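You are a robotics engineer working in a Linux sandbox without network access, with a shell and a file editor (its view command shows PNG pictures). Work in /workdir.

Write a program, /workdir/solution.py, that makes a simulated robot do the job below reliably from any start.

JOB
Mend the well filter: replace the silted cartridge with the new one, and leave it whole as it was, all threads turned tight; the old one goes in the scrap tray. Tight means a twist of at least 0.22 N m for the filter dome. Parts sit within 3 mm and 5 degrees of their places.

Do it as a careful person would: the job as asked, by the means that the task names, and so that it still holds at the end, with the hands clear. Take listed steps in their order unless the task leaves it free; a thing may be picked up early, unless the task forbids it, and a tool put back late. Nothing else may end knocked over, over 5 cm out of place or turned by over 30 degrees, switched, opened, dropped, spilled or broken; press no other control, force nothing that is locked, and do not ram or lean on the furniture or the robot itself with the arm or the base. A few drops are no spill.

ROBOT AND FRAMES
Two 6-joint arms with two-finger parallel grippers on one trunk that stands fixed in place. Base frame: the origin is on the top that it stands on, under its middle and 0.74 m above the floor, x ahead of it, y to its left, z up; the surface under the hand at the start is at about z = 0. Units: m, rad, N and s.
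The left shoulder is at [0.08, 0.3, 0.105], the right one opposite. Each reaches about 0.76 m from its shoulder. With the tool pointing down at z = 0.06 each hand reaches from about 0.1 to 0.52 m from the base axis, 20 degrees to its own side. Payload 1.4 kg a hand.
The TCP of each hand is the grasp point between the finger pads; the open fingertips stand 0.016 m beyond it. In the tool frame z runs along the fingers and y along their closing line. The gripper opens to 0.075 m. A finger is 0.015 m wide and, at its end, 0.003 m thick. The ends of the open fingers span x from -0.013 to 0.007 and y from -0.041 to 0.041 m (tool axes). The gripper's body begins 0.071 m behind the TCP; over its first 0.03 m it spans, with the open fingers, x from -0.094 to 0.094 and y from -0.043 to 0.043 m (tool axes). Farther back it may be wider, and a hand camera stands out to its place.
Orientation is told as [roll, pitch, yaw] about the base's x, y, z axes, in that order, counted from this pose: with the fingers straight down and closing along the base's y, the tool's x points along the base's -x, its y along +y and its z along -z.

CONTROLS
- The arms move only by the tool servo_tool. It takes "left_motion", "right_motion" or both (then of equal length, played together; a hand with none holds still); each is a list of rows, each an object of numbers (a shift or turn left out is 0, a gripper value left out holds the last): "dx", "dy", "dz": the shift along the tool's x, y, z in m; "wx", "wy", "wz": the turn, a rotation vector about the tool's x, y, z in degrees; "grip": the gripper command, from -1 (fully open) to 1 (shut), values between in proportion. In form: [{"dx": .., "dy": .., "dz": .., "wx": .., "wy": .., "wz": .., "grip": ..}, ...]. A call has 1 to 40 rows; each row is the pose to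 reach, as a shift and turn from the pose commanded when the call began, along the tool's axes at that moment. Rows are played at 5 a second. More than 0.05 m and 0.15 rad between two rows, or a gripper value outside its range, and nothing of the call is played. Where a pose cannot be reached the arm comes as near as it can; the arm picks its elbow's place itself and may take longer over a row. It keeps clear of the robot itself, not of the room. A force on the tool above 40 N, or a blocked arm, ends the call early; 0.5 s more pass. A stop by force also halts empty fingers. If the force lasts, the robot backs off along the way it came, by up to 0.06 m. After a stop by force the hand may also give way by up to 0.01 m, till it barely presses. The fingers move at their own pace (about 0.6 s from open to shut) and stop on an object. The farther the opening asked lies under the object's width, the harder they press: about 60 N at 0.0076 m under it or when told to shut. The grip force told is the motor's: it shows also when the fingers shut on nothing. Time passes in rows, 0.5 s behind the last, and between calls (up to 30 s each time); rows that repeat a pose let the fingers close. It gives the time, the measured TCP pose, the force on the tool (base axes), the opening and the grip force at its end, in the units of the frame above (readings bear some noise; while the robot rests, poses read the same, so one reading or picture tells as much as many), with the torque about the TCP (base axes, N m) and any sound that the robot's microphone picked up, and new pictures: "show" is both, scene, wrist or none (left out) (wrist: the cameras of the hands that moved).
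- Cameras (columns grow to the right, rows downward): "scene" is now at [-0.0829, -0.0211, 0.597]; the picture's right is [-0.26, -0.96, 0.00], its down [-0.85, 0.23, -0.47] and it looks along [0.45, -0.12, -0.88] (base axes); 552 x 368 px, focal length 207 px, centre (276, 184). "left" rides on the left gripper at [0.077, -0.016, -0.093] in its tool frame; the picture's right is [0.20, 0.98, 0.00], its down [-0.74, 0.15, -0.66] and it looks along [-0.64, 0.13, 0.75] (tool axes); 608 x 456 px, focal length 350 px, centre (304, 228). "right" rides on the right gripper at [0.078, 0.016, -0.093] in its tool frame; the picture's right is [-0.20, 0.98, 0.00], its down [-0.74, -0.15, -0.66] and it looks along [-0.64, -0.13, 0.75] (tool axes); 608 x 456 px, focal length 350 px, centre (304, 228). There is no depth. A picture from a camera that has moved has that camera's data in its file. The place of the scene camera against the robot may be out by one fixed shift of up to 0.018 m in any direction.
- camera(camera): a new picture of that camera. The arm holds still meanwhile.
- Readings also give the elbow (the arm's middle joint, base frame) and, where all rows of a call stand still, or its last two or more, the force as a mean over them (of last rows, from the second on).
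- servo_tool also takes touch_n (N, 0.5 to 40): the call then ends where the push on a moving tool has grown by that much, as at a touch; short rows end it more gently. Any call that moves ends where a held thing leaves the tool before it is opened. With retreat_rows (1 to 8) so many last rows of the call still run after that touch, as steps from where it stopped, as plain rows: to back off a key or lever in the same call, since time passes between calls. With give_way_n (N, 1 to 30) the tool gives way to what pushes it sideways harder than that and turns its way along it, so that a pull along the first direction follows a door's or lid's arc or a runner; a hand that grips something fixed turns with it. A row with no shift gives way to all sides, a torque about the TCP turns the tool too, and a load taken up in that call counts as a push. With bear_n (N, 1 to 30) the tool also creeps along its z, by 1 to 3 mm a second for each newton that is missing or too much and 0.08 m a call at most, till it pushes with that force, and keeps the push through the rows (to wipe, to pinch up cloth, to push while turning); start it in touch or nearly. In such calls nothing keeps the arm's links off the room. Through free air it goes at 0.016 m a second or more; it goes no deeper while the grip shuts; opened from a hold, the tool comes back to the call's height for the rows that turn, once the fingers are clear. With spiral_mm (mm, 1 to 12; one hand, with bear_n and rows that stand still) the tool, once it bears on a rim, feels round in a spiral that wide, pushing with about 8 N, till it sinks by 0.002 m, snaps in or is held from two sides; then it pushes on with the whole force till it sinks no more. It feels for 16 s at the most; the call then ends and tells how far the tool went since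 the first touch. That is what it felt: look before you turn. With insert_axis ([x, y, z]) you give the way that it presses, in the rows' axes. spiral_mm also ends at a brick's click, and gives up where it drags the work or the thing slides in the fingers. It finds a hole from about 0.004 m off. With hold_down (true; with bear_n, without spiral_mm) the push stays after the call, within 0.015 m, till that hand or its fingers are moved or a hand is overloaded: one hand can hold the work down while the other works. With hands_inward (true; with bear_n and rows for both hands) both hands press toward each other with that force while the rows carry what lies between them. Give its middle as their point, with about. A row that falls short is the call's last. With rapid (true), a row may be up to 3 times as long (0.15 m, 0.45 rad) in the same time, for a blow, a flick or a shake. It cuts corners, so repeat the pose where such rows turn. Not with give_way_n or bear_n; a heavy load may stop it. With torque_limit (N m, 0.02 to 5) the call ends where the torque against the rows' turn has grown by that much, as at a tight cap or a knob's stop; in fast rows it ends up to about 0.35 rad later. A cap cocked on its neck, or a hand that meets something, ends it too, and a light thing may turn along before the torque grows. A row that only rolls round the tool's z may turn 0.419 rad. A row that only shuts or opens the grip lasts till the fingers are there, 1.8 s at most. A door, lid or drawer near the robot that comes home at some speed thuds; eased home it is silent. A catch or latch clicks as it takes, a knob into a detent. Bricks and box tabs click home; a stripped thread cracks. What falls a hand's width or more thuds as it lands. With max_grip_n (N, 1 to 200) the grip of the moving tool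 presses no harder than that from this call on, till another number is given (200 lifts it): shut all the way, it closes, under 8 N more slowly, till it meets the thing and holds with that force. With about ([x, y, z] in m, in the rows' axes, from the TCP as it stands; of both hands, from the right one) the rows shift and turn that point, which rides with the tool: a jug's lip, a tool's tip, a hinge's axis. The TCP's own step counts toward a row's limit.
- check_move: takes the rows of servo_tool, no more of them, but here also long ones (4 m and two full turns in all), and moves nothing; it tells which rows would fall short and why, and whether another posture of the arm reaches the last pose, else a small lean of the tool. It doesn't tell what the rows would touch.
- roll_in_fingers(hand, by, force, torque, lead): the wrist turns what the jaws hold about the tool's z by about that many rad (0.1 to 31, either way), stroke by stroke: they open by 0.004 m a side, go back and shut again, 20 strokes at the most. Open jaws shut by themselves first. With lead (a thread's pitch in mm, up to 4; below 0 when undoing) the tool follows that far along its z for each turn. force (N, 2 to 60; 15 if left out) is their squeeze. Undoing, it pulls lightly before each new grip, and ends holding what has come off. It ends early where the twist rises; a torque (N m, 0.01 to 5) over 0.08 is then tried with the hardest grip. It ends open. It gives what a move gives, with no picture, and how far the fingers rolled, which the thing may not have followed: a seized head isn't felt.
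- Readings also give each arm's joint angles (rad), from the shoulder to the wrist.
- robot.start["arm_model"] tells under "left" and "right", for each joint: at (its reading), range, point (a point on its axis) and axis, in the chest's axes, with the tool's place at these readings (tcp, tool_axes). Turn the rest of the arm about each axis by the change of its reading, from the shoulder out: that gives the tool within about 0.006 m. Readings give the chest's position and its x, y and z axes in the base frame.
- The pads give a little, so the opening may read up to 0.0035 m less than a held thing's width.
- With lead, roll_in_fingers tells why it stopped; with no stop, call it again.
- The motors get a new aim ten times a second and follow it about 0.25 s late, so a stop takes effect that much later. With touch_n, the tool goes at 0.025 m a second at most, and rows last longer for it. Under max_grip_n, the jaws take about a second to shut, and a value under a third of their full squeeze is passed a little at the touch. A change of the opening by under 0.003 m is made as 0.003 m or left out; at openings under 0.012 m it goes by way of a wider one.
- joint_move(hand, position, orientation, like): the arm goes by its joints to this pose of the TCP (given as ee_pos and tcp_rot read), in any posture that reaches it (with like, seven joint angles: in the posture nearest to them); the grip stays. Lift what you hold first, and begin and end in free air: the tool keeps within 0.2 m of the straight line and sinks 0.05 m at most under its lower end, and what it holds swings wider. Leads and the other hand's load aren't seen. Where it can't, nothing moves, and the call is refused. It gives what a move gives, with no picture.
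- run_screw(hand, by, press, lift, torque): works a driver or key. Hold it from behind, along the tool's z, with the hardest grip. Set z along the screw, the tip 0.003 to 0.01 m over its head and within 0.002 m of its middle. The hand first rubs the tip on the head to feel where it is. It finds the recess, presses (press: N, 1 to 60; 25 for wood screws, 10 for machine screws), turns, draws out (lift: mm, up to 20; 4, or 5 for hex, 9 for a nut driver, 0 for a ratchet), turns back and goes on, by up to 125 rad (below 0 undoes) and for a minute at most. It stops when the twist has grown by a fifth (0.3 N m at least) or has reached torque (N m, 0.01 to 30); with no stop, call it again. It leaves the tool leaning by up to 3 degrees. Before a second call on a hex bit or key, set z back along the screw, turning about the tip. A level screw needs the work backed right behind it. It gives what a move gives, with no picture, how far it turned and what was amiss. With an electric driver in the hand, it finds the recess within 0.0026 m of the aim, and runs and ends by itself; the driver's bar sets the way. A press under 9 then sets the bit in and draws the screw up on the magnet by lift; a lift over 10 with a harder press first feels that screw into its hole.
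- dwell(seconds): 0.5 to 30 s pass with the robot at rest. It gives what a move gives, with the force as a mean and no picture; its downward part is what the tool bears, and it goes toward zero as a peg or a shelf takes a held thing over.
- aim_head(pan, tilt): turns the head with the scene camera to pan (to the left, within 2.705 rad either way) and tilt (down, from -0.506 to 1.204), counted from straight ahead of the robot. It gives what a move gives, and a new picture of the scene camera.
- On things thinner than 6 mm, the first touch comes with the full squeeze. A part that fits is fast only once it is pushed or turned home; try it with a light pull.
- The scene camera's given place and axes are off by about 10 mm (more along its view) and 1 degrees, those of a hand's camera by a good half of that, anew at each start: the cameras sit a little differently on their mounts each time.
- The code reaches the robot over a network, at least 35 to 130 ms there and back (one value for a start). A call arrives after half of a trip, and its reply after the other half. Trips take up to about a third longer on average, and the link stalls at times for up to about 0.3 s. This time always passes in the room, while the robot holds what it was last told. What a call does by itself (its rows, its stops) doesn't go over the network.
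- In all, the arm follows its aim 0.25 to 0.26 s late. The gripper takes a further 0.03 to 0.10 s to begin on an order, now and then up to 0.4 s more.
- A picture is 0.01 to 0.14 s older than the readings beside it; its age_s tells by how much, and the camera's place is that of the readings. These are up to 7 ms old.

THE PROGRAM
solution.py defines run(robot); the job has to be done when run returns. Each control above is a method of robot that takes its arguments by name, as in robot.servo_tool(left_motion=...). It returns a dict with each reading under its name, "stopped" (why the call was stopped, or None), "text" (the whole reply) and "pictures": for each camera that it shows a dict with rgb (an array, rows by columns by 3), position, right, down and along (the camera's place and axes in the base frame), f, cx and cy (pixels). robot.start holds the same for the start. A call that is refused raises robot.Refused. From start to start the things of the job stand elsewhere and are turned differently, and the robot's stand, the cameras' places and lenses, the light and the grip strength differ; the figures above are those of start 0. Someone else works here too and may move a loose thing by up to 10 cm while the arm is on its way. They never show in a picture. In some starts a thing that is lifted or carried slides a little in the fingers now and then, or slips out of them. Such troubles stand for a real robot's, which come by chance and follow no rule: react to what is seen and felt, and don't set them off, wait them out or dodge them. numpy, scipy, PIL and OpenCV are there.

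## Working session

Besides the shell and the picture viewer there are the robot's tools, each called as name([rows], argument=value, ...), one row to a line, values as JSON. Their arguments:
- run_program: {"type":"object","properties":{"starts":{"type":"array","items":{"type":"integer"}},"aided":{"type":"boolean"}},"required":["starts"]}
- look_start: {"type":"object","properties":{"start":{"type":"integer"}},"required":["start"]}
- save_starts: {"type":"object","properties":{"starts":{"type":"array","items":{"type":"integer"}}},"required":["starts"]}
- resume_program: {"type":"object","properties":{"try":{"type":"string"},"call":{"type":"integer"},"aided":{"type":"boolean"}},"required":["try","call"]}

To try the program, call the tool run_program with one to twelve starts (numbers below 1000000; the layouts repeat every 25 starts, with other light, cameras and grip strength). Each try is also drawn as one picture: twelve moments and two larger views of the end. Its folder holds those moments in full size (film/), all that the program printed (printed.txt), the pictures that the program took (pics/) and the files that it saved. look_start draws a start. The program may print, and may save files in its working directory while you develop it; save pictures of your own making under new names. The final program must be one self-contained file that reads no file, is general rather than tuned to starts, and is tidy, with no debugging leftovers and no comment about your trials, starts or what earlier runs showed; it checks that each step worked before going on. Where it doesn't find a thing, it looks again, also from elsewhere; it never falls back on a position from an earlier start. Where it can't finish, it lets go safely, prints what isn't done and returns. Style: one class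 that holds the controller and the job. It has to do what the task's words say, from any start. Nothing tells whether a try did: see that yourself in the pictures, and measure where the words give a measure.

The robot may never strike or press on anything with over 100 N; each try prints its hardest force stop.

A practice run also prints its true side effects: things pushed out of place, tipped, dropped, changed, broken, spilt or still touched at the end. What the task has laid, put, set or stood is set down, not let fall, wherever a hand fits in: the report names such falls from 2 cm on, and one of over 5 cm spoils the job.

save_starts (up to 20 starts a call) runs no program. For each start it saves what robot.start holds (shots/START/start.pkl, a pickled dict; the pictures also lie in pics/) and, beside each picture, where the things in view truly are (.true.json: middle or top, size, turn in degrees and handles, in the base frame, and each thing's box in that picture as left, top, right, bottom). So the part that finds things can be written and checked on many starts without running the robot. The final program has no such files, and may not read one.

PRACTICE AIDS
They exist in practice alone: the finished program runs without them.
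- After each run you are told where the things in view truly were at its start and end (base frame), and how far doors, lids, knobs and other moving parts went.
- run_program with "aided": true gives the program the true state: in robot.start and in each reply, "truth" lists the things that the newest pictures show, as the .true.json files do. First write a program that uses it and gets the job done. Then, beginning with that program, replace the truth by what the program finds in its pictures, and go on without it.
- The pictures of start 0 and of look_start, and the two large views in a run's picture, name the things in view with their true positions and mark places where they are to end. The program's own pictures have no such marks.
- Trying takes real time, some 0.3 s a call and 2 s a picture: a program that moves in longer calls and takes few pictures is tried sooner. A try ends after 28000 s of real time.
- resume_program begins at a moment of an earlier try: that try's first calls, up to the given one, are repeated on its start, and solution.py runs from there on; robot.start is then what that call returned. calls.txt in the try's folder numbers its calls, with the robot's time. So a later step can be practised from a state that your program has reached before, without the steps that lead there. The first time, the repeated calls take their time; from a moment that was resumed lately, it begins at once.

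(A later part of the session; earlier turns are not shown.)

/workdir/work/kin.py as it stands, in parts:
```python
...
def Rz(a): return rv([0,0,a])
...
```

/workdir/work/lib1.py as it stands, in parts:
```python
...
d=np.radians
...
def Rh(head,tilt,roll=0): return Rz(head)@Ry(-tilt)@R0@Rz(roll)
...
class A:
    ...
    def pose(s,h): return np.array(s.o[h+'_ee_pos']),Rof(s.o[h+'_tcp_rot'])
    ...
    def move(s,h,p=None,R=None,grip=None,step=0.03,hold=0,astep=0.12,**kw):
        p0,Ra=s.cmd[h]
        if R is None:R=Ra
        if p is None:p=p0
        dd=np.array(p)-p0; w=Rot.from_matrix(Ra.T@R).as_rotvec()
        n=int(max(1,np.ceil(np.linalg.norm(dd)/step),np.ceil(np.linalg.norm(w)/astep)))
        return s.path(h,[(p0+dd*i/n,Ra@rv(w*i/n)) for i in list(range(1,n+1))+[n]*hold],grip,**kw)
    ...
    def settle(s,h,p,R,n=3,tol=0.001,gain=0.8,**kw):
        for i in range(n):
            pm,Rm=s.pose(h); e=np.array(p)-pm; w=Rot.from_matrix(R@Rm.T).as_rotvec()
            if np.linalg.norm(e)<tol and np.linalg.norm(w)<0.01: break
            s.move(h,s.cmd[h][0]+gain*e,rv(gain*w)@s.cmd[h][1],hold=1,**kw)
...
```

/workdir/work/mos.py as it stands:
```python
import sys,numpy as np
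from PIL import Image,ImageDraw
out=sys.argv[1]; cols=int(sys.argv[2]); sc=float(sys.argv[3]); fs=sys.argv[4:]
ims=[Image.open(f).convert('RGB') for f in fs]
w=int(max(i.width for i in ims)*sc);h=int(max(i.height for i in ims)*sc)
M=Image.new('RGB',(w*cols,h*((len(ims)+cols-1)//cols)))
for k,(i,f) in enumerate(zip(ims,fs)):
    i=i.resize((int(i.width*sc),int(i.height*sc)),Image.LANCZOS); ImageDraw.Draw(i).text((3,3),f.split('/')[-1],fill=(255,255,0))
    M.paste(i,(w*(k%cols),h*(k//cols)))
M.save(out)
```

View /workdir/work/a.png

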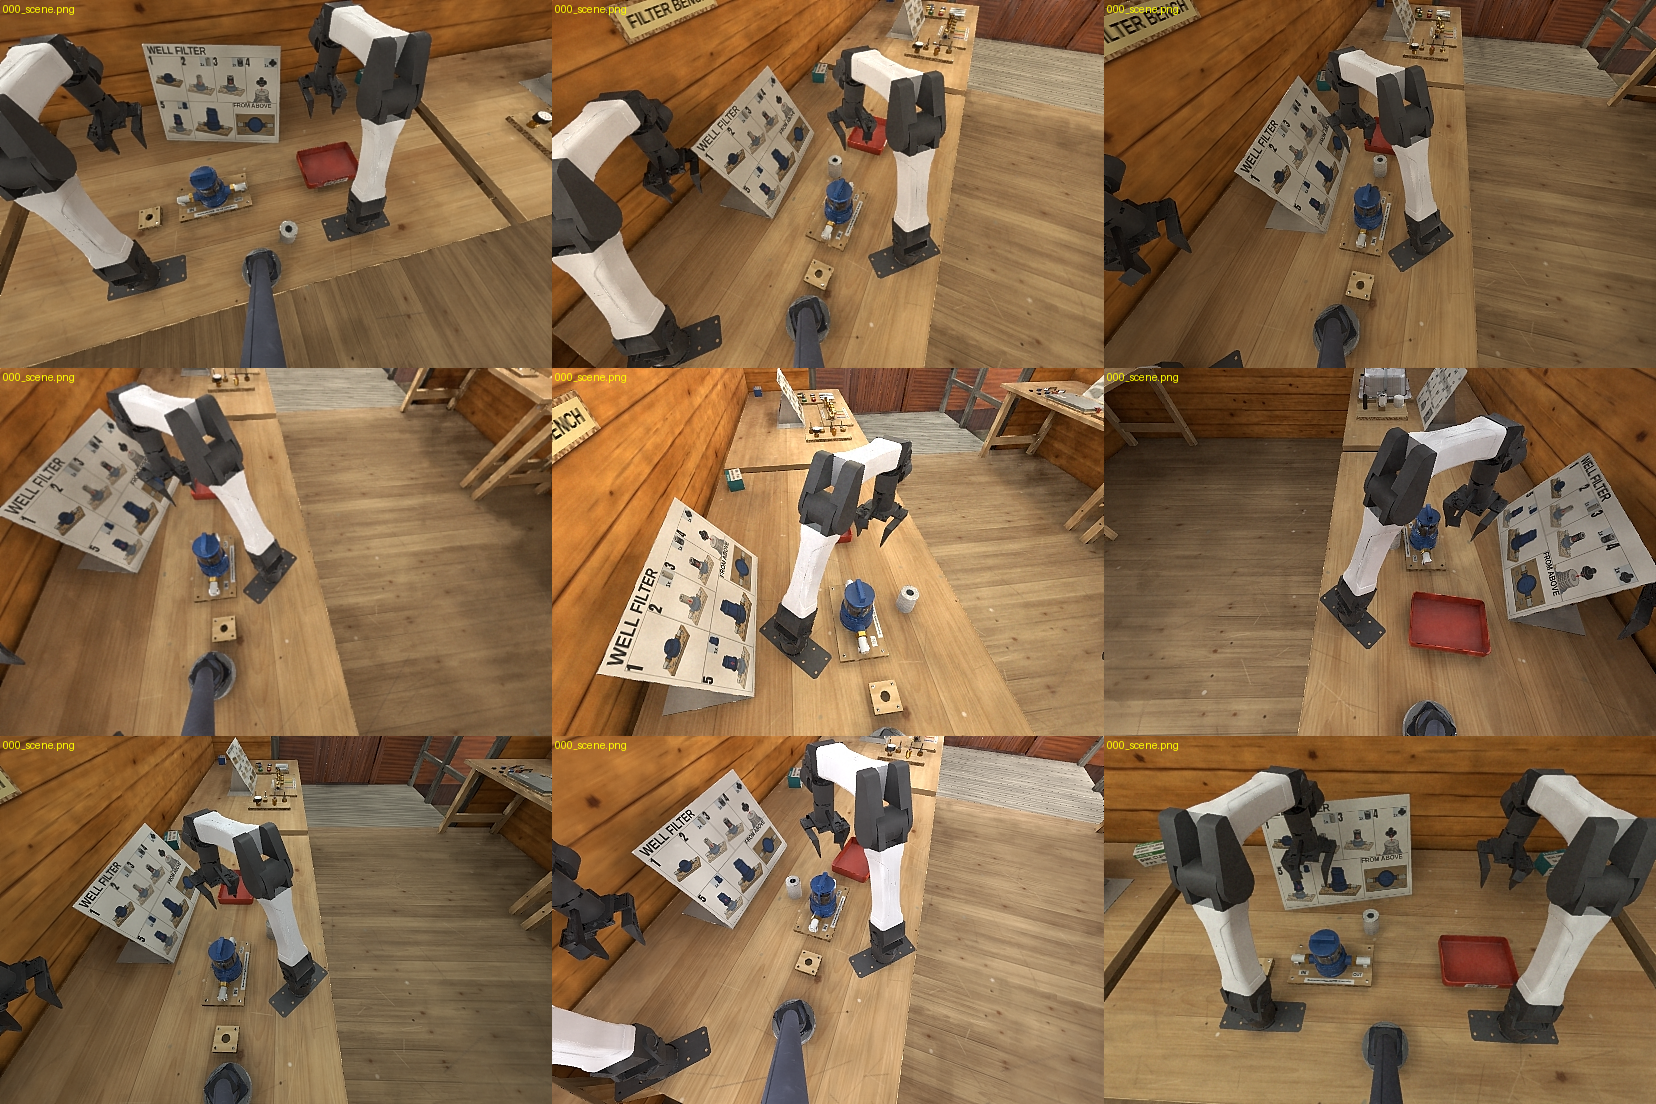

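```bash
cd /workdir; P=runs/009_start0/pics; python work/mos.py work/a.png 4 0.75 $P/{113,116,118,123,127,129,131,136,138,140,144,149,153,156,158,160,164,168,170,173}_left.png; cat runs/009_start0/printed.txt | cut -c1-230 | head -80
```

```text
2 t=147.3 [0.251, 0.101, 0.145] [0.0, -10.0, -46.0] -> [0.2483, 0.1034, 0.145] [-0.1, -8.7, -46.2] F [3.7, -4.8, 3.9] M [-0.01, 0.14, 0.06] w 0.0371 0.0
3 t=148.3 [0.2532, 0.0991, 0.145] [0.1, -11.0, -45.9] -> [0.2511, 0.1008, 0.1444] [-0.1, -9.9, -46.3] F [3.4, -2.7, 2.0] M [0.0, 0.08, 0.01] w 0.0371 0.0
4 t=150.1 [0.2532, 0.0991, 0.124] [0.1, -11.0, -45.9] -> [0.2504, 0.1026, 0.1248] [0.0, -9.6, -46.4] F [2.5, -3.8, 5.6] M [0.06, 0.08, 0.05] w 0.0371 0.1
5 t=152.3 [0.2532, 0.0991, 0.124] [0.1, -11.0, -45.9] -> [0.2513, 0.1021, 0.1247] [0.4, -10.2, -46.6] F [1.3, -0.7, 5.7] M [-0.02, 0.11, -0.01] w 0.0168 26.9
6 t=153.3 [0.2532, 0.0991, 0.128] [0.1, -11.0, -45.9] -> [0.2516, 0.101, 0.1265] [0.4, -10.2, -46.7] F [-3.7, 4.8, -3.5] M [-0.06, -0.03, 0.01] w 0.0168 26.4
wire screen [0.251, 0.098, 0.071] y-90.0 t1  sealing bung [0.251, 0.098, 0.107] y-90.0 t0  silted cartridge [0.25, 0.099, 0.063] y-90.0 t1
7 t=154.3 [0.2532, 0.0991, 0.132] [0.1, -11.0, -45.9] -> [0.252, 0.1008, 0.13] [0.4, -10.3, -46.7] F [-3.8, 4.6, -3.8] M [-0.04, -0.04, -0.03] w 0.0168 26.3
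wire screen [0.251, 0.098, 0.071] y-90.0 t2  sealing bung [0.251, 0.098, 0.111] y-90.0 t0  silted cartridge [0.251, 0.099, 0.064] y-90.0 t2
8 t=155.2 [0.2532, 0.0991, 0.136] [0.1, -11.0, -45.9] -> [0.2529, 0.0997, 0.1347] [0.4, -10.6, -46.7] F [-2.6, 2.4, -3.3] M [-0.06, -0.04, -0.01] w 0.0168 26.5
wire screen [0.251, 0.098, 0.071] y-90.0 t0  sealing bung [0.252, 0.096, 0.116] y-90.0 t0  silted cartridge [0.25, 0.099, 0.063] y-90.0 t0
9 t=157.2 [0.2532, 0.0991, 0.166] [0.1, -11.0, -45.9] -> [0.254, 0.0987, 0.1654] [0.4, -11.0, -46.8] F [-4.6, 4.1, -4.8] M [-0.04, -0.02, 0.0] w 0.0168 26.6
wire screen [0.251, 0.098, 0.071] y-90.0 t0  sealing bung [0.253, 0.095, 0.146] y-90.0 t1  silted cartridge [0.25, 0.099, 0.063] y-90.0 t0
10 t=158.7 [0.24, 0.21, 0.16] [-0.0, -10.0, -25.0] -> [0.2437, 0.2097, 0.162] [0.5, -10.1, -25.6] F [2.8, -1.7, 2.0] M [0.01, -0.06, 0.06] w 0.0168 26.4
11 t=160.1 [0.24, 0.21, 0.05] [-0.0, -10.0, -25.0] -> [0.2265, 0.2182, 0.0556] [0.6, -6.0, -25.6] F [-3.9, 0.4, 20.4] M [-0.23, -0.4, 0.03] w 0.0171 28.1
12 t=161.1 [0.2508, 0.2034, 0.0455] [-0.5, -13.2, -24.5] -> [0.2255, 0.2185, 0.0507] [0.1, -6.0, -25.3] F [-5.6, 2.6, 25.3] M [-0.27, -0.38, 0.07] w 0.0168 26.3
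13 t=162.2 [0.2508, 0.2034, 0.0205] [-0.5, -13.2, -24.5] -> [0.2245, 0.219, 0.051] [0.1, -5.9, -25.4] F [-2.8, 1.9, 4.5] M [-0.11, -0.24, -0.02] w 0.0168 26.9 stopped in row 2 (left hand): the force on the tool changed by as much
sealing bung [0.228, 0.215, 0.033] y-75.0 t39
14 t=164.4 [0.2508, 0.2034, 0.0458] [-0.5, -13.2, -24.5] -> [0.2233, 0.2198, 0.0516] [0.1, -5.5, -25.4] F [0.0, 0.6, 0.9] M [-0.02, 0.05, 0.02] w 0.0377 0.0
sealing bung [0.227, 0.215, 0.032] y-75.0 t43
15 t=165.4 [0.22, 0.22, 0.07] [-0.5, -13.2, -24.5] -> [0.2015, 0.2322, 0.0766] [0.1, -6.9, -25.0] F [-0.6, -0.6, -3.5] M [-0.04, -0.08, 0.04] w 0.0748 0.2
sealing bung [0.203, 0.237, 0.017] y149.0 t131
16 t=166.6 [0.22, 0.22, 0.15] [-0.5, -13.2, -24.5] -> [0.2121, 0.2261, 0.156] [0.1, -7.4, -25.6] F [-1.3, 2.0, -2.5] M [-0.05, -0.09, -0.04] w 0.0748 0.0
17 t=168.2 [0.251, 0.101, 0.15] [0.0, -10.0, -46.0] -> [0.2346, 0.1092, 0.1462] [-1.7, -2.8, -45.8] F [-2.6, 3.0, -2.3] M [0.08, 0.03, 0.05] w 0.0748 0.2
18 t=169.0 [0.251, 0.101, 0.125] [0.0, -10.0, -46.0] -> [0.2302, 0.1134, 0.1223] [-1.8, -1.5, -46.0] F [3.3, -3.9, 2.4] M [0.13, 0.02, 0.06] w 0.0748 0.1
19 t=170.3 [0.2676, 0.0911, 0.1272] [1.5, -16.8, -46.2] -> [0.2469, 0.1002, 0.1215] [-1.1, -9.1, -45.8] F [3.9, -3.6, 2.7] M [0.0, 0.1, 0.05] w 0.0748 0.1
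20 t=172.5 [0.2676, 0.0911, 0.0942] [1.5, -16.8, -46.2] -> [0.2444, 0.104, 0.0889] [-0.9, -9.2, -46.1] F [4.4, -4.1, 3.3] M [0.03, 0.09, 0.04] w 0.0748 0.1
21 t=175.3 [0.2676, 0.0911, 0.0942] [1.5, -16.8, -46.2] -> [0.2453, 0.1047, 0.0887] [-0.2, -9.3, -46.3] F [-3.4, 3.0, 0.0] M [0.02, -0.02, -0.01] w 0.0548 17.8
22 t=176.5 [0.2676, 0.0911, 0.0992] [1.5, -16.8, -46.2] -> [0.2464, 0.1049, 0.0937] [-0.2, -9.3, -46.2] F [-3.3, 2.6, -2.4] M [0.01, -0.06, 0.0] w 0.0548 17.6
wire screen [0.25, 0.098, 0.076] y-92.0 t0  silted cartridge [0.25, 0.099, 0.063] y-92.0 t0
23 t=178.4 [0.2676, 0.0911, 0.1292] [1.5, -16.8, -46.2] -> [0.2496, 0.1029, 0.1237] [-0.2, -9.5, -46.1] F [-4.1, 3.8, -5.0] M [0.02, -0.1, 0.03] w 0.0548 17.2
wire screen [0.253, 0.095, 0.106] y-92.0 t0  silted cartridge [0.251, 0.097, 0.065] y-92.0 t6
24 t=181.1 [0.2676, 0.0911, 0.1742] [1.5, -16.8, -46.2] -> [0.2555, 0.0979, 0.1678] [-0.3, -10.0, -46.0] F [-5.2, 4.0, -4.8] M [-0.01, -0.07, 0.07] w 0.0548 17.6
wire screen [0.258, 0.089, 0.15] y-92.0 t1  silted cartridge [0.25, 0.1, 0.063] y-92.0 t0
25 t=182.4 [0.36, 0.16, 0.17] [-0.0, -10.0, -25.0] -> [0.3473, 0.1643, 0.1584] [0.3, -3.6, -26.0] F [-4.8, 2.7, -4.6] M [-0.05, -0.07, 0.0] w 0.0548 17.5
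26 t=183.8 [0.36, 0.16, 0.067] [-0.0, -10.0, -25.0] -> [0.3282, 0.1767, 0.0608] [0.3, -0.8, -25.5] F [3.8, -1.3, 10.3] M [-0.17, 0.14, 0.06] w 0.0548 18.5
27 t=185.1 [0.3854, 0.1466, 0.072] [-0.3, -17.4, -24.6] -> [0.3583, 0.1601, 0.0569] [0.4, -9.3, -25.6] F [2.8, -0.2, -0.2] M [0.02, 0.08, -0.05] w 0.0548 17.1
28 t=186.8 [0.3854, 0.1466, 0.047] [-0.3, -17.4, -24.6] -> [0.3555, 0.1608, 0.0462] [0.4, -9.3, -25.7] F [-1.5, 0.5, -1.1] M [0.0, -0.04, 0.03] w 0.0548 17.5 stopped in row 6 (left hand): the force on the tool changed by as much
wire screen [0.361, 0.157, 0.031] y-71.0 t0
29 t=188.2 [0.3854, 0.1466, 0.0613] [-0.3, -17.4, -24.6] -> [0.3581, 0.1603, 0.0474] [0.4, -9.7, -25.6] F [0.3, -1.3, 0.4] M [0.06, 0.05, -0.05] w 0.0748 0.1
30 t=189.2 [0.36, 0.16, 0.1] [-0.3, -17.4, -24.6] -> [0.3425, 0.1687, 0.0867] [0.4, -10.8, -25.5] F [-0.7, 0.9, -2.7] M [-0.05, -0.1, 0.0] w 0.0748 0.0
31 t=190.2 [0.33, 0.17, 0.14] [-0.3, -17.4, -24.6] -> [0.3178, 0.1767, 0.132] [0.4, -11.0, -26.0] F [0.1, 1.0, -2.5] M [-0.02, -0.05, -0.06] w 0.0748 0.1
32 t=191.6 [0.251, 0.101, 0.15] [-0.0, -10.0, -46.0] -> [0.2383, 0.11, 0.1469] [-1.8, -3.9, -46.5] F [-3.4, 3.6, -3.0] M [-0.01, -0.1, 0.0] w 0.0748 0.1
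33 t=192.3 [0.251, 0.101, 0.125] [-0.0, -10.0, -46.0] -> [0.2298, 0.1169, 0.1233] [-1.8, -1.7, -46.6] F [4.0, -4.0, 0.6] M [0.09, 0.01, 0.02] w 0.0748 0.1
34 t=193.3 [0.268, 0.0883, 0.1264] [1.4, -16.7, -45.7] -> [0.2484, 0.0998, 0.1208] [-1.0, -8.9, -46.2] F [4.2, -4.2, 2.4] M [0.04, 0.08, -0.05] w 0.0748 0.1
35 t=195.7 [0.268, 0.0883, 0.0904] [1.4, -16.7, -45.7] -> [0.2444, 0.1011, 0.0861] [-0.9, -9.3, -46.4] F [2.8, -1.4, 1.6] M [0.02, 0.09, -0.05] w 0.0748 0.1
36 t=198.3 [0.268, 0.0883, 0.0904] [1.4, -16.7, -45.7] -> [0.2467, 0.1039, 0.0851] [0.3, -9.1, -46.4] F [2.9, -0.1, 0.8] M [0.0, 0.06, -0.02] w 0.0461 28.8
37 t=199.3 [0.268, 0.0883, 0.0944] [1.4, -16.7, -45.7] -> [0.2465, 0.1035, 0.0872] [0.3, -9.2, -46.4] F [-1.4, 2.8, -4.0] M [-0.03, -0.03, 0.0] w 0.0461 28.6
silted cartridge [0.25, 0.099, 0.065] y-91.0 t1
38 t=200.3 [0.268, 0.0883, 0.0984] [1.4, -16.7, -45.7] -> [0.2471, 0.1036, 0.0913] [0.3, -9.1, -46.4] F [-0.8, 3.3, -4.5] M [0.0, -0.09, 0.02] w 0.0461 28.6
silted cartridge [0.25, 0.099, 0.069] y-91.0 t1
39 t=201.3 [0.268, 0.0883, 0.1024] [1.4, -16.7, -45.7] -> [0.2478, 0.1039, 0.0946] [0.3, -9.1, -46.2] F [-1.9, 2.1, -4.6] M [0.01, -0.08, 0.02] w 0.0461 28.5
silted cartridge [0.25, 0.099, 0.073] y-91.0 t1
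40 t=203.1 [0.268, 0.0883, 0.1224] [1.4, -16.7, -45.7] -> [0.2503, 0.0991, 0.1161] [-0.2, -9.9, -46.3] F [-2.5, 3.3, -3.6] M [-0.01, -0.08, 0.04] w 0.0461 28.5
silted cartridge [0.253, 0.093, 0.094] y-91.0 t1
41 t=205.5 [0.268, 0.0883, 0.1624] [1.4, -16.7, -45.7] -> [0.2552, 0.0961, 0.1556] [-0.2, -10.0, -46.1] F [-5.3, 3.7, -5.0] M [-0.02, -0.07, 0.02] w 0.0461 29.3
silted cartridge [0.256, 0.089, 0.134] y-91.0 t1
42 t=206.9 [0.33, 0.01, 0.16] [-0.0, -10.0, -46.0] -> [0.3197, 0.0132, 0.1415] [-1.4, -4.8, -46.8] F [-4.2, 5.4, -3.6] M [0.03, -0.04, -0.04] w 0.0461 28.7
43 t=208.1 [0.33, 0.01, 0.075] [-0.0, -10.0, -46.0] -> [0.2966, 0.0361, 0.071] [-1.4, -0.1, -46.6] F [0.6, 0.2, 23.0] M [-0.02, -0.31, -0.06] w 0.0461 29.3
44 t=209.3 [0.3567, -0.0109, 0.0782] [1.1, -18.0, -45.7] -> [0.2991, 0.0357, 0.0704] [-1.2, -0.7, -46.0] F [-6.6, 6.3, 23.1] M [0.21, 0.05, -0.02] w 0.0461 29.0
45 t=210.3 [0.3567, -0.0109, 0.0532] [1.1, -18.0, -45.7] -> [0.2974, 0.0367, 0.0721] [-1.2, -0.7, -46.2] F [-4.3, 5.2, 0.4] M [-0.08, -0.08, -0.05] w 0.0461 28.8 stopped in row 2 (left hand): the force on the tool changed by as mu
silted cartridge [0.299, 0.032, 0.05] y-91.0 t2
46 t=212.6 [0.3567, -0.0109, 0.0799] [1.1, -18.0, -45.7] -> [0.2974, 0.0368, 0.0726] [-1.2, -0.7, -46.2] F [-0.5, 0.5, 0.7] M [0.0, 0.01, 0.0] w 0.0751 0.0
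47 t=213.6 [0.33, 0.01, 0.12] [1.1, -18.0, -45.7] -> [0.2853, 0.0469, 0.1144] [-1.2, -1.4, -46.6] F [0.2, 0.4, -2.5] M [-0.05, -0.05, -0.04] w 0.0751 0.0
48 t=214.5 [0.3, 0.04, 0.14] [1.1, -18.0, -45.7] -> [0.2611, 0.0712, 0.1492] [-1.2, -1.4, -46.5] F [5.4, -4.4, 2.6] M [-0.07, -0.05, -0.06] w 0.0751 0.3
49 t=215.5 [0.251, 0.101, 0.14] [-0.0, -0.0, -46.0] -> [0.2464, 0.0915, 0.1525] [-1.1, 4.4, -46.1] F [3.7, -5.0, 1.6] M [0.0, -0.09, 0.04] w 0.0751 0.1 left hand out of reach, approached as far as the arm can: row 2 (row 2
50 t=216.7 [0.2302, 0.1226, 0.11] [0.0, 0.0, -46.0] -> [0.2236, 0.1255, 0.1109] [-0.8, 1.1, -45.9] F [3.6, -4.9, 1.8] M [-0.01, 0.09, 0.06] w 0.0751 0.0
51 t=217.9 [0.2024, 0.1514, 0.12] [-0.0, -5.0, -46.0] -> [0.1979, 0.1536, 0.1207] [-0.5, -4.1, -46.1] F [2.7, -2.2, 2.5] M [0.06, 0.06, 0.01] w 0.0751 0.1
52 t=220.6 [0.2647, 0.1386, 0.12] [-0.0, 0.0, -110.0] -> [0.262, 0.1399, 0.1201] [0.1, -0.5, -109.6] F [-2.8, 4.2, -3.4] M [-0.08, -0.01, 0.06] w 0.0751 0.0
53 t=224.4 [0.211, 0.101, 0.12] [0.0, 0.0, -0.0] -> [0.2073, 0.1051, 0.1192] [0.0, 0.7, -0.9] F [1.7, -1.8, 0.5] M [-0.01, -0.01, -0.06] w 0.0751 0.0
```

View /workdir/work/a.png

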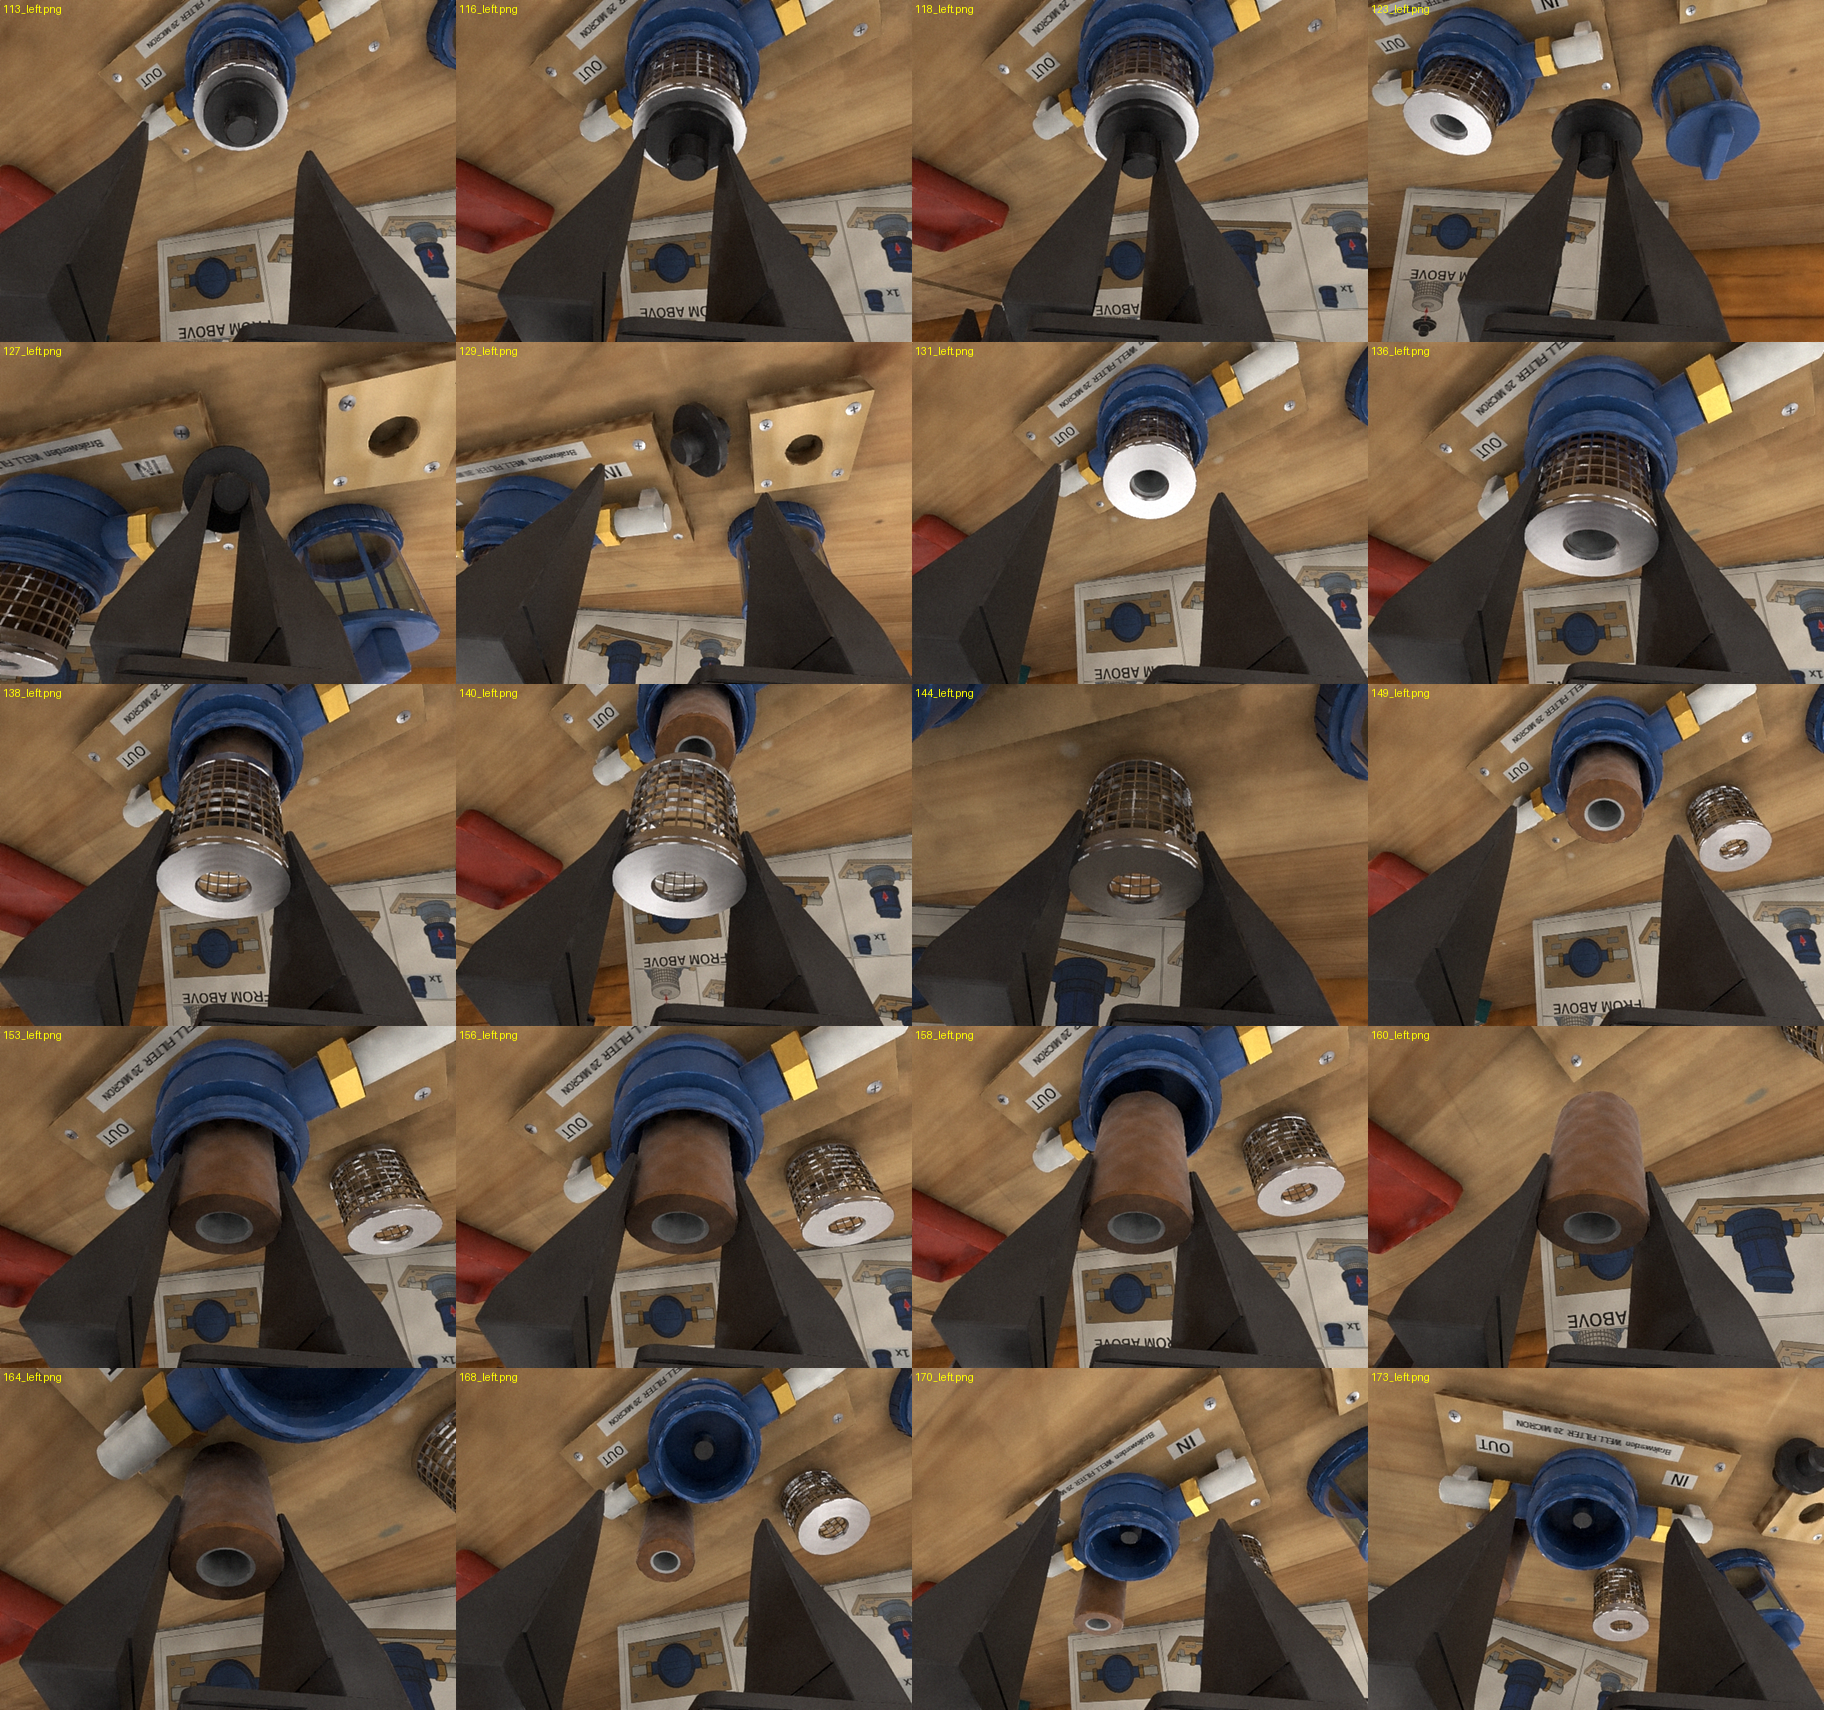

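```bash
cd /workdir; sed -n '80,115p' runs/009_start0/calls.txt | cut -c1-150; cut -c1-220 runs/008_start0/printed.txt | head -50; sed -n '/^def run/,$p' runs/008_start0/solution.py
```

```text
80 129.5 s servo_tool
81 131.5 s servo_tool
82 132.7 s servo_tool
83 134.1 s servo_tool
84 136.5 s servo_tool
85 137.9 s servo_tool
86 141.5 s servo_tool
87 143.5 s servo_tool
88 146.1 s servo_tool
89 147.3 s servo_tool
90 148.3 s servo_tool
91 150.1 s servo_tool
92 152.3 s servo_tool
93 153.3 s servo_tool
94 154.3 s servo_tool
95 155.2 s servo_tool
96 157.2 s servo_tool
97 158.7 s servo_tool
98 160.1 s servo_tool
99 161.1 s servo_tool
100 162.2 s servo_tool
101 164.4 s servo_tool
102 165.4 s servo_tool
103 166.6 s servo_tool
104 168.2 s servo_tool
105 169.0 s servo_tool
106 170.3 s servo_tool
107 172.5 s servo_tool
108 175.3 s servo_tool
109 176.5 s servo_tool
110 178.4 s servo_tool
111 181.1 s servo_tool
112 182.4 s servo_tool
113 183.8 s servo_tool
114 185.1 s servo_tool
115 186.8 s servo_tool
2 t=109.4 [0.25, 0.1, 0.162] [0.0, 0.0, -46.0] -> [0.2532, 0.1013, 0.1619] [0.8, -0.3, -47.0] F [-1.7, 2.1, 1.1] M [0.0, 0.02, -0.04] w 0.0125 60.1
filter dome [0.249, 0.1, 0.111] y-47.0 t1
3 t=110.6 [0.25, 0.1, 0.162] [0.0, 0.0, -46.0] -> [0.2515, 0.0999, 0.1616] [0.4, -0.3, -46.3] F [4.7, -2.9, 2.7] M [0.01, -0.1, -0.08] w 0.0374 0.1
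4 t=112.0 [0.25, 0.1, 0.162] [-0.0, -20.0, -46.0] -> [0.2482, 0.1013, 0.1614] [0.0, -19.1, -46.2] F [3.5, -2.4, 3.6] M [0.03, 0.07, 0.01] w 0.0374 0.1
filter dome [0.25, 0.1, 0.111] y-47.0 t0
5 t=113.3 [0.25, 0.1, 0.162] [-0.0, -20.0, -46.0] -> [0.2498, 0.1014, 0.1618] [0.2, -19.4, -46.1] F [2.6, -2.1, 0.9] M [0.08, 0.04, -0.01] w 0.0125 60.0
6 t=114.8 [0.25, 0.1, 0.18] [-0.0, -20.0, -46.0] -> [0.2513, 0.0999, 0.1799] [0.2, -20.3, -46.1] F [-3.2, 3.2, -5.1] M [-0.02, -0.11, 0.05] w 0.0125 59.9
wire screen [0.25, 0.099, 0.071] y-90.0 t0  sealing bung [0.25, 0.099, 0.106] y-90.0 t0  filter dome [0.251, 0.097, 0.13] y-47.0 t2
7 t=116.3 [0.25, 0.1, 0.2] [-0.0, -20.0, -46.0] -> [0.2511, 0.0998, 0.1996] [0.2, -20.3, -46.2] F [-3.4, 3.4, -5.8] M [-0.05, -0.06, -0.02] w 0.0125 60.2
wire screen [0.25, 0.099, 0.071] y-90.0 t0  sealing bung [0.25, 0.099, 0.106] y-90.0 t0  filter dome [0.251, 0.096, 0.15] y-47.0 t1
8 t=117.7 [0.25, 0.1, 0.22] [-0.0, -20.0, -46.0] -> [0.2515, 0.1001, 0.2192] [0.2, -20.3, -46.2] F [-3.8, 3.8, -6.3] M [-0.03, -0.05, -0.03] w 0.0125 60.0
wire screen [0.25, 0.099, 0.071] y-90.0 t0  sealing bung [0.25, 0.099, 0.106] y-90.0 t0  filter dome [0.251, 0.096, 0.17] y-47.0 t1
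9 t=119.2 [0.25, 0.1, 0.24] [-0.0, -20.0, -46.0] -> [0.2525, 0.0992, 0.2393] [0.2, -20.4, -46.2] F [-2.9, 4.1, -6.7] M [-0.05, -0.09, -0.03] w 0.0125 60.1
wire screen [0.25, 0.099, 0.071] y-90.0 t0  sealing bung [0.25, 0.099, 0.106] y-90.0 t0  filter dome [0.251, 0.095, 0.19] y-47.0 t2
10 t=121.2 [0.33, 0.28, 0.24] [-0.0, -20.0, -5.0] -> [0.3307, 0.2802, 0.2414] [0.3, -20.1, -4.7] F [-4.9, 0.5, -6.1] M [-0.02, -0.04, 0.06] w 0.0125 59.8
11 t=122.8 [0.33, 0.28, 0.115] [-0.0, -20.0, -5.0] -> [0.3221, 0.2821, 0.1138] [0.1, -18.0, -4.6] F [5.1, -0.2, 0.9] M [0.09, 0.11, 0.05] w 0.0125 60.2
12 t=124.9 [0.33, 0.28, 0.09] [-0.0, -20.0, -5.0] -> [0.3254, 0.2815, 0.0967] [0.2, -19.2, -4.8] F [-4.0, 0.8, -1.5] M [0.08, -0.01, 0.02] w 0.0125 60.0 stopped in row 7 (left hand): the force on the tool changed by as m
filter dome [0.326, 0.281, 0.049] y-5.0 t0
13 t=126.7 [0.33, 0.28, 0.09] [-0.0, -20.0, -5.0] -> [0.3254, 0.2818, 0.0968] [0.2, -19.2, -4.8] F [-0.6, 0.2, -0.6] M [0.01, 0.0, -0.01] w 0.0374 0.0
14 t=127.9 [0.31, 0.28, 0.16] [-0.0, -20.0, -5.0] -> [0.3116, 0.2813, 0.1677] [0.2, -20.5, -5.1] F [-0.3, 0.5, -2.4] M [0.0, -0.1, 0.0] w 0.0751 0.0
filter dome [0.326, 0.281, 0.049] y-5.0 t0
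15 t=129.5 [0.2, 0.24, 0.16] [0.0, -15.0, -5.0] -> [0.199, 0.2398, 0.1688] [-0.3, -14.6, -5.2] F [2.2, -0.8, 3.1] M [-0.08, -0.06, -0.04] w 0.0751 0.2
16 t=131.5 [0.2014, 0.1504, 0.16] [-0.1, -10.0, -46.0] -> [0.1977, 0.1529, 0.1679] [-0.6, -8.7, -45.0] F [-2.4, 2.6, -2.8] M [0.09, 0.0, 0.06] w 0.0751 0.0
17 t=132.7 [0.2292, 0.1216, 0.16] [-0.0, -5.0, -46.0] -> [0.2274, 0.1207, 0.1664] [-0.4, -4.9, -45.5] F [-4.6, 3.0, -3.9] M [-0.04, -0.08, 0.05] w 0.0751 0.0
18 t=134.1 [0.1875, 0.1647, 0.11] [-0.1, -10.0, -46.0] -> [0.1838, 0.1663, 0.1192] [-0.6, -8.4, -45.6] F [3.1, -1.7, 2.4] M [0.08, 0.04, -0.03] w 0.0751 0.0
19 t=136.5 [0.2604, 0.1591, 0.15] [4.5, -2.1, -100.1] -> [0.2565, 0.1577, 0.1559] [3.7, -2.6, -99.2] F [-3.3, 2.7, -4.0] M [-0.1, 0.0, 0.05] w 0.0751 0.1
20 t=137.9 [0.265, 0.126, 0.15] [0.0, -0.0, -120.0] -> [0.2623, 0.1267, 0.1573] [-0.3, -0.3, -119.1] F [-3.5, 3.7, -3.2] M [0.0, -0.08, 0.08] w 0.0751 0.0
21 t=141.5 [0.1936, 0.1205, 0.15] [-5.5, -8.3, -19.6] -> [0.1906, 0.1229, 0.1587] [-5.0, -7.1, -20.1] F [1.4, -2.0, 0.8] M [0.14, -0.01, -0.02] w 0.0751 0.0
22 t=143.5 [0.203, 0.0829, 0.15] [-4.9, -1.2, 20.0] -> [0.2003, 0.0837, 0.1581] [-4.8, -0.7, 19.6] F [-3.8, 3.0, -3.0] M [-0.03, -0.08, -0.03] w 0.0751 0.1
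23 t=146.1 [0.25, 0.1, 0.15] [-0.0, -0.0, -46.0] -> [0.2474, 0.0998, 0.1579] [-0.9, 0.3, -45.0] F [-4.7, 3.3, -3.6] M [-0.06, 0.0, 0.06] w 0.0751 0.1
def run(robot):
    a=A(robot); h='left'; c=np.array([0.25,0.1,0])
    Z=lambda z:c+[0,0,z]
    a.cmd[h]=(Z(0.162),Rh(d(-120),0))
    try:
        a.move(h,R=Rh(d(-46),0),hold=1); print(tr(a.o,'dome'))
        a.move(h,grip=0,hold=1)
        a.move(h,R=Rh(d(-46),d(20)),hold=1,show='wrist'); print(tr(a.o,'dome'))
        a.move(h,grip=1,hold=2,show='wrist')
        for z in [0.18,0.2,0.22,0.24]:
            a.move(h,Z(z),step=0.005,show='both'); print(tr(a.o,'dome','scre','bung','silt'))
        R=Rh(d(-5),d(20))
        a.move(h,[0.33,0.28,0.24],R,show='wrist')
        a.move(h,[0.33,0.28,0.115],R,show='wrist')
        a.move(h,[0.33,0.28,0.09],R,step=0.004,touch_n=6,show='wrist'); print(tr(a.o,'dome'))
        a.move(h,grip=0,hold=2)
        a.move(h,[0.31,0.28,0.16],grip=-1,show='wrist'); print(tr(a.o,'dome'))
        a.jmove(h,[0.2,0.24,0.16],Rh(d(-5),d(15)),show='wrist')
        for az,dist,z,tilt in [(-46,0.07,0.16,10),(-46,0.03,0.16,5),(-46,0.09,0.11,10),(-100,0.06,0.15,5),(-120,0.03,0.15,0),(-20,0.06,0.15,10),(20,0.05,0.15,5),(-46,0.0,0.15,0)]:
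            p=c-dist*np.array([np.cos(d(az)),np.sin(d(az)),0]); p[2]=z
            hd=head_of(h,p)
            R=Rh(hd,d(tilt),hd-d(az))
            a.jmove(h,p,R,show='wrist')
    finally: a.dump()
```

```bash
cd /workdir; P=runs/008_start0/pics; python work/mos.py work/a.png 3 0.8 $P/{089,091,095,097,101,103,107,110,111}_left.png
```

```text
(no output)
```

View /workdir/work/a.png

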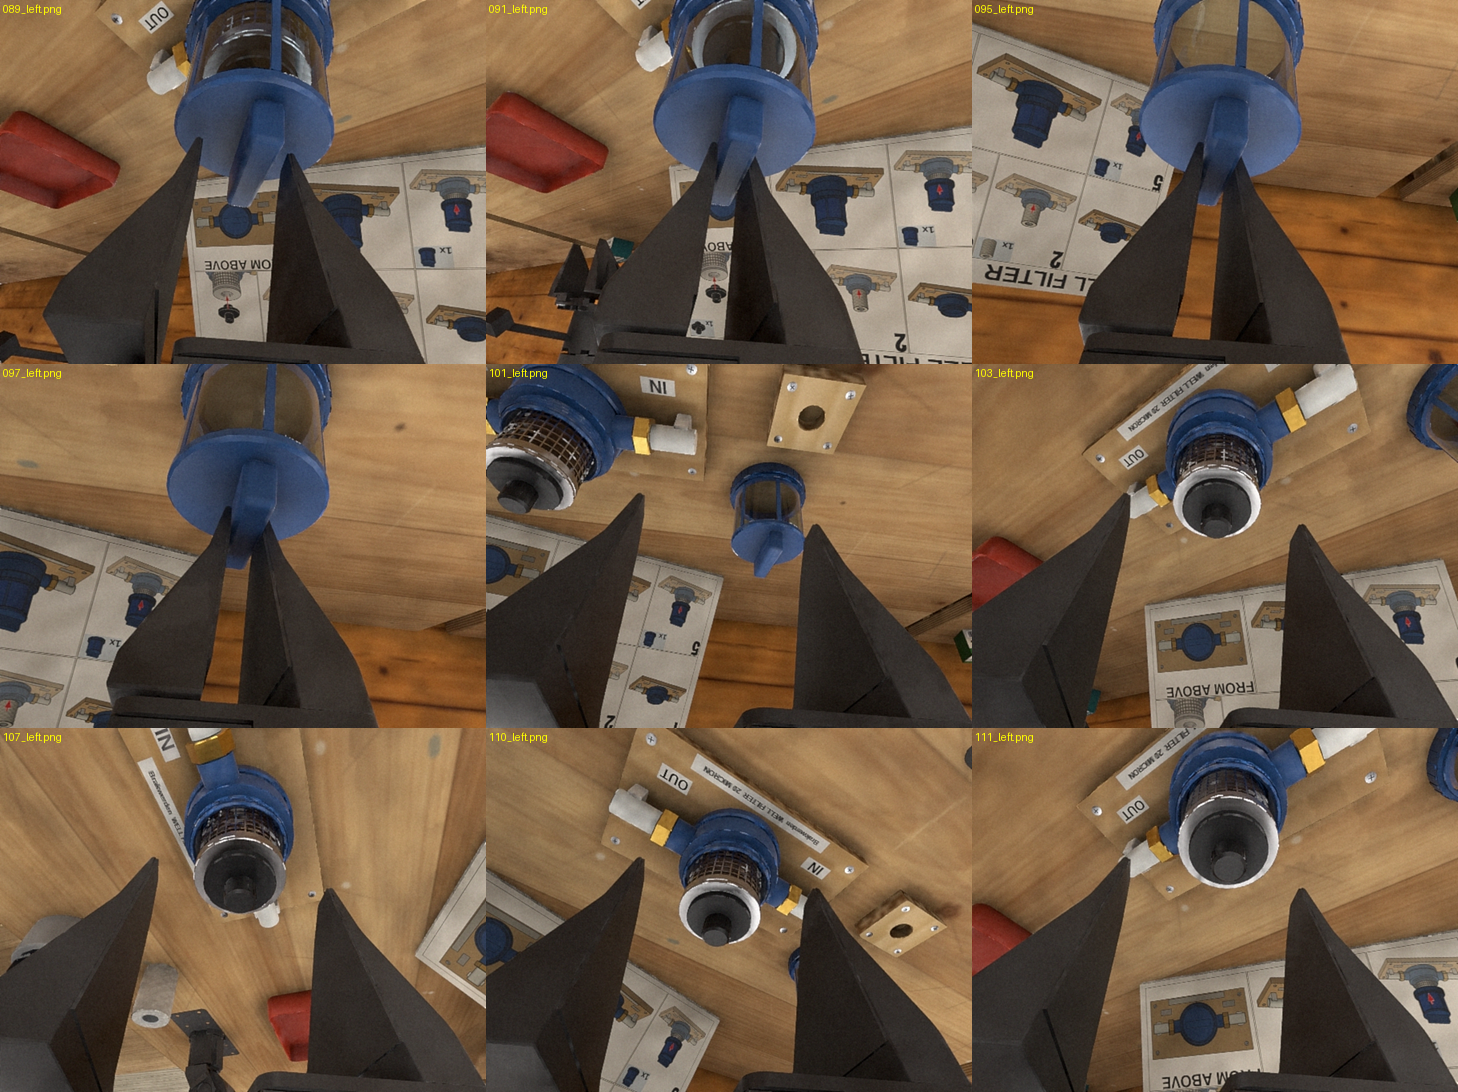

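```bash
cd /workdir; cat work/kin.py work/lib1.py > solution.py; cat >> solution.py <<'EOF'
def run(robot):
    a=A(robot); h='left'; c=np.array([0.25,0.1,0])
    Z=lambda z:c+[0,0,z]
    a.cmd[h]=(Z(0.24),Rh(d(-46),d(20)))
    def note(h,tag):
        o=a.o; t=[t for t in o.get('truth',[]) if t['name']=='filter dome']
        ex=[l for l in o['text'].split('\n') if not l.startswith(('clock','left_','right_','chest','head pan','left joints','right joints','stops so'))]
        print(robot._n,np.round(np.array(o[h+'_ee_pos'])*1e3).astype(int),np.round(np.degrees(o[h+'_tcp_rot'])).astype(int),o[h+'_ft_force'],o[h+'_moment'][2],[(x['centre'],x['yaw'],x['tilt']) for x in t],*[e[:110] for e in ex])
    a.note=note
    off=np.array([0.004,0.003,0])
    a.move(h,Z(0.23)+off,show='wrist')
    for z in [0.21,0.19,0.175]: a.move(h,Z(z)+off,step=0.005)
    a.move(h,Z(0.15)+off,step=0.003,touch_n=6)
    for y in range(-66,-140,-20): a.move(h,R=Rh(d(y),d(20)),bear_n=5,hold=1)
    a.move(h,grip=0,hold=1)
    a.cmd[h]=a.pose(h)
    a.move(h,Z(0.163),Rh(d(-126),0),grip=-1)
    z=0.161
    for k in range(7):
        a.move(h,Z(z),Rh(d(-40),0)); a.move(h,Z(z),Rh(d(54),0)); a.settle(h,Z(z),Rh(d(54),0),n=1)
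        a.move(h,grip=1,hold=2)
        for y in [-36,-126]:
            z-=0.00075
            a.move(h,Z(z),Rh(d(y),0),torque_limit=0.25)
            if a.o['stopped']: break
        if a.o['stopped']: break
        a.move(h,grip=-1,hold=1)
    a.cmd[h]=a.pose(h)
    for k in range(14):
        a.move(h,R=Rz(d(-4))@a.cmd[h][1],hold=2)
EOF
```

```text
(no output)
```

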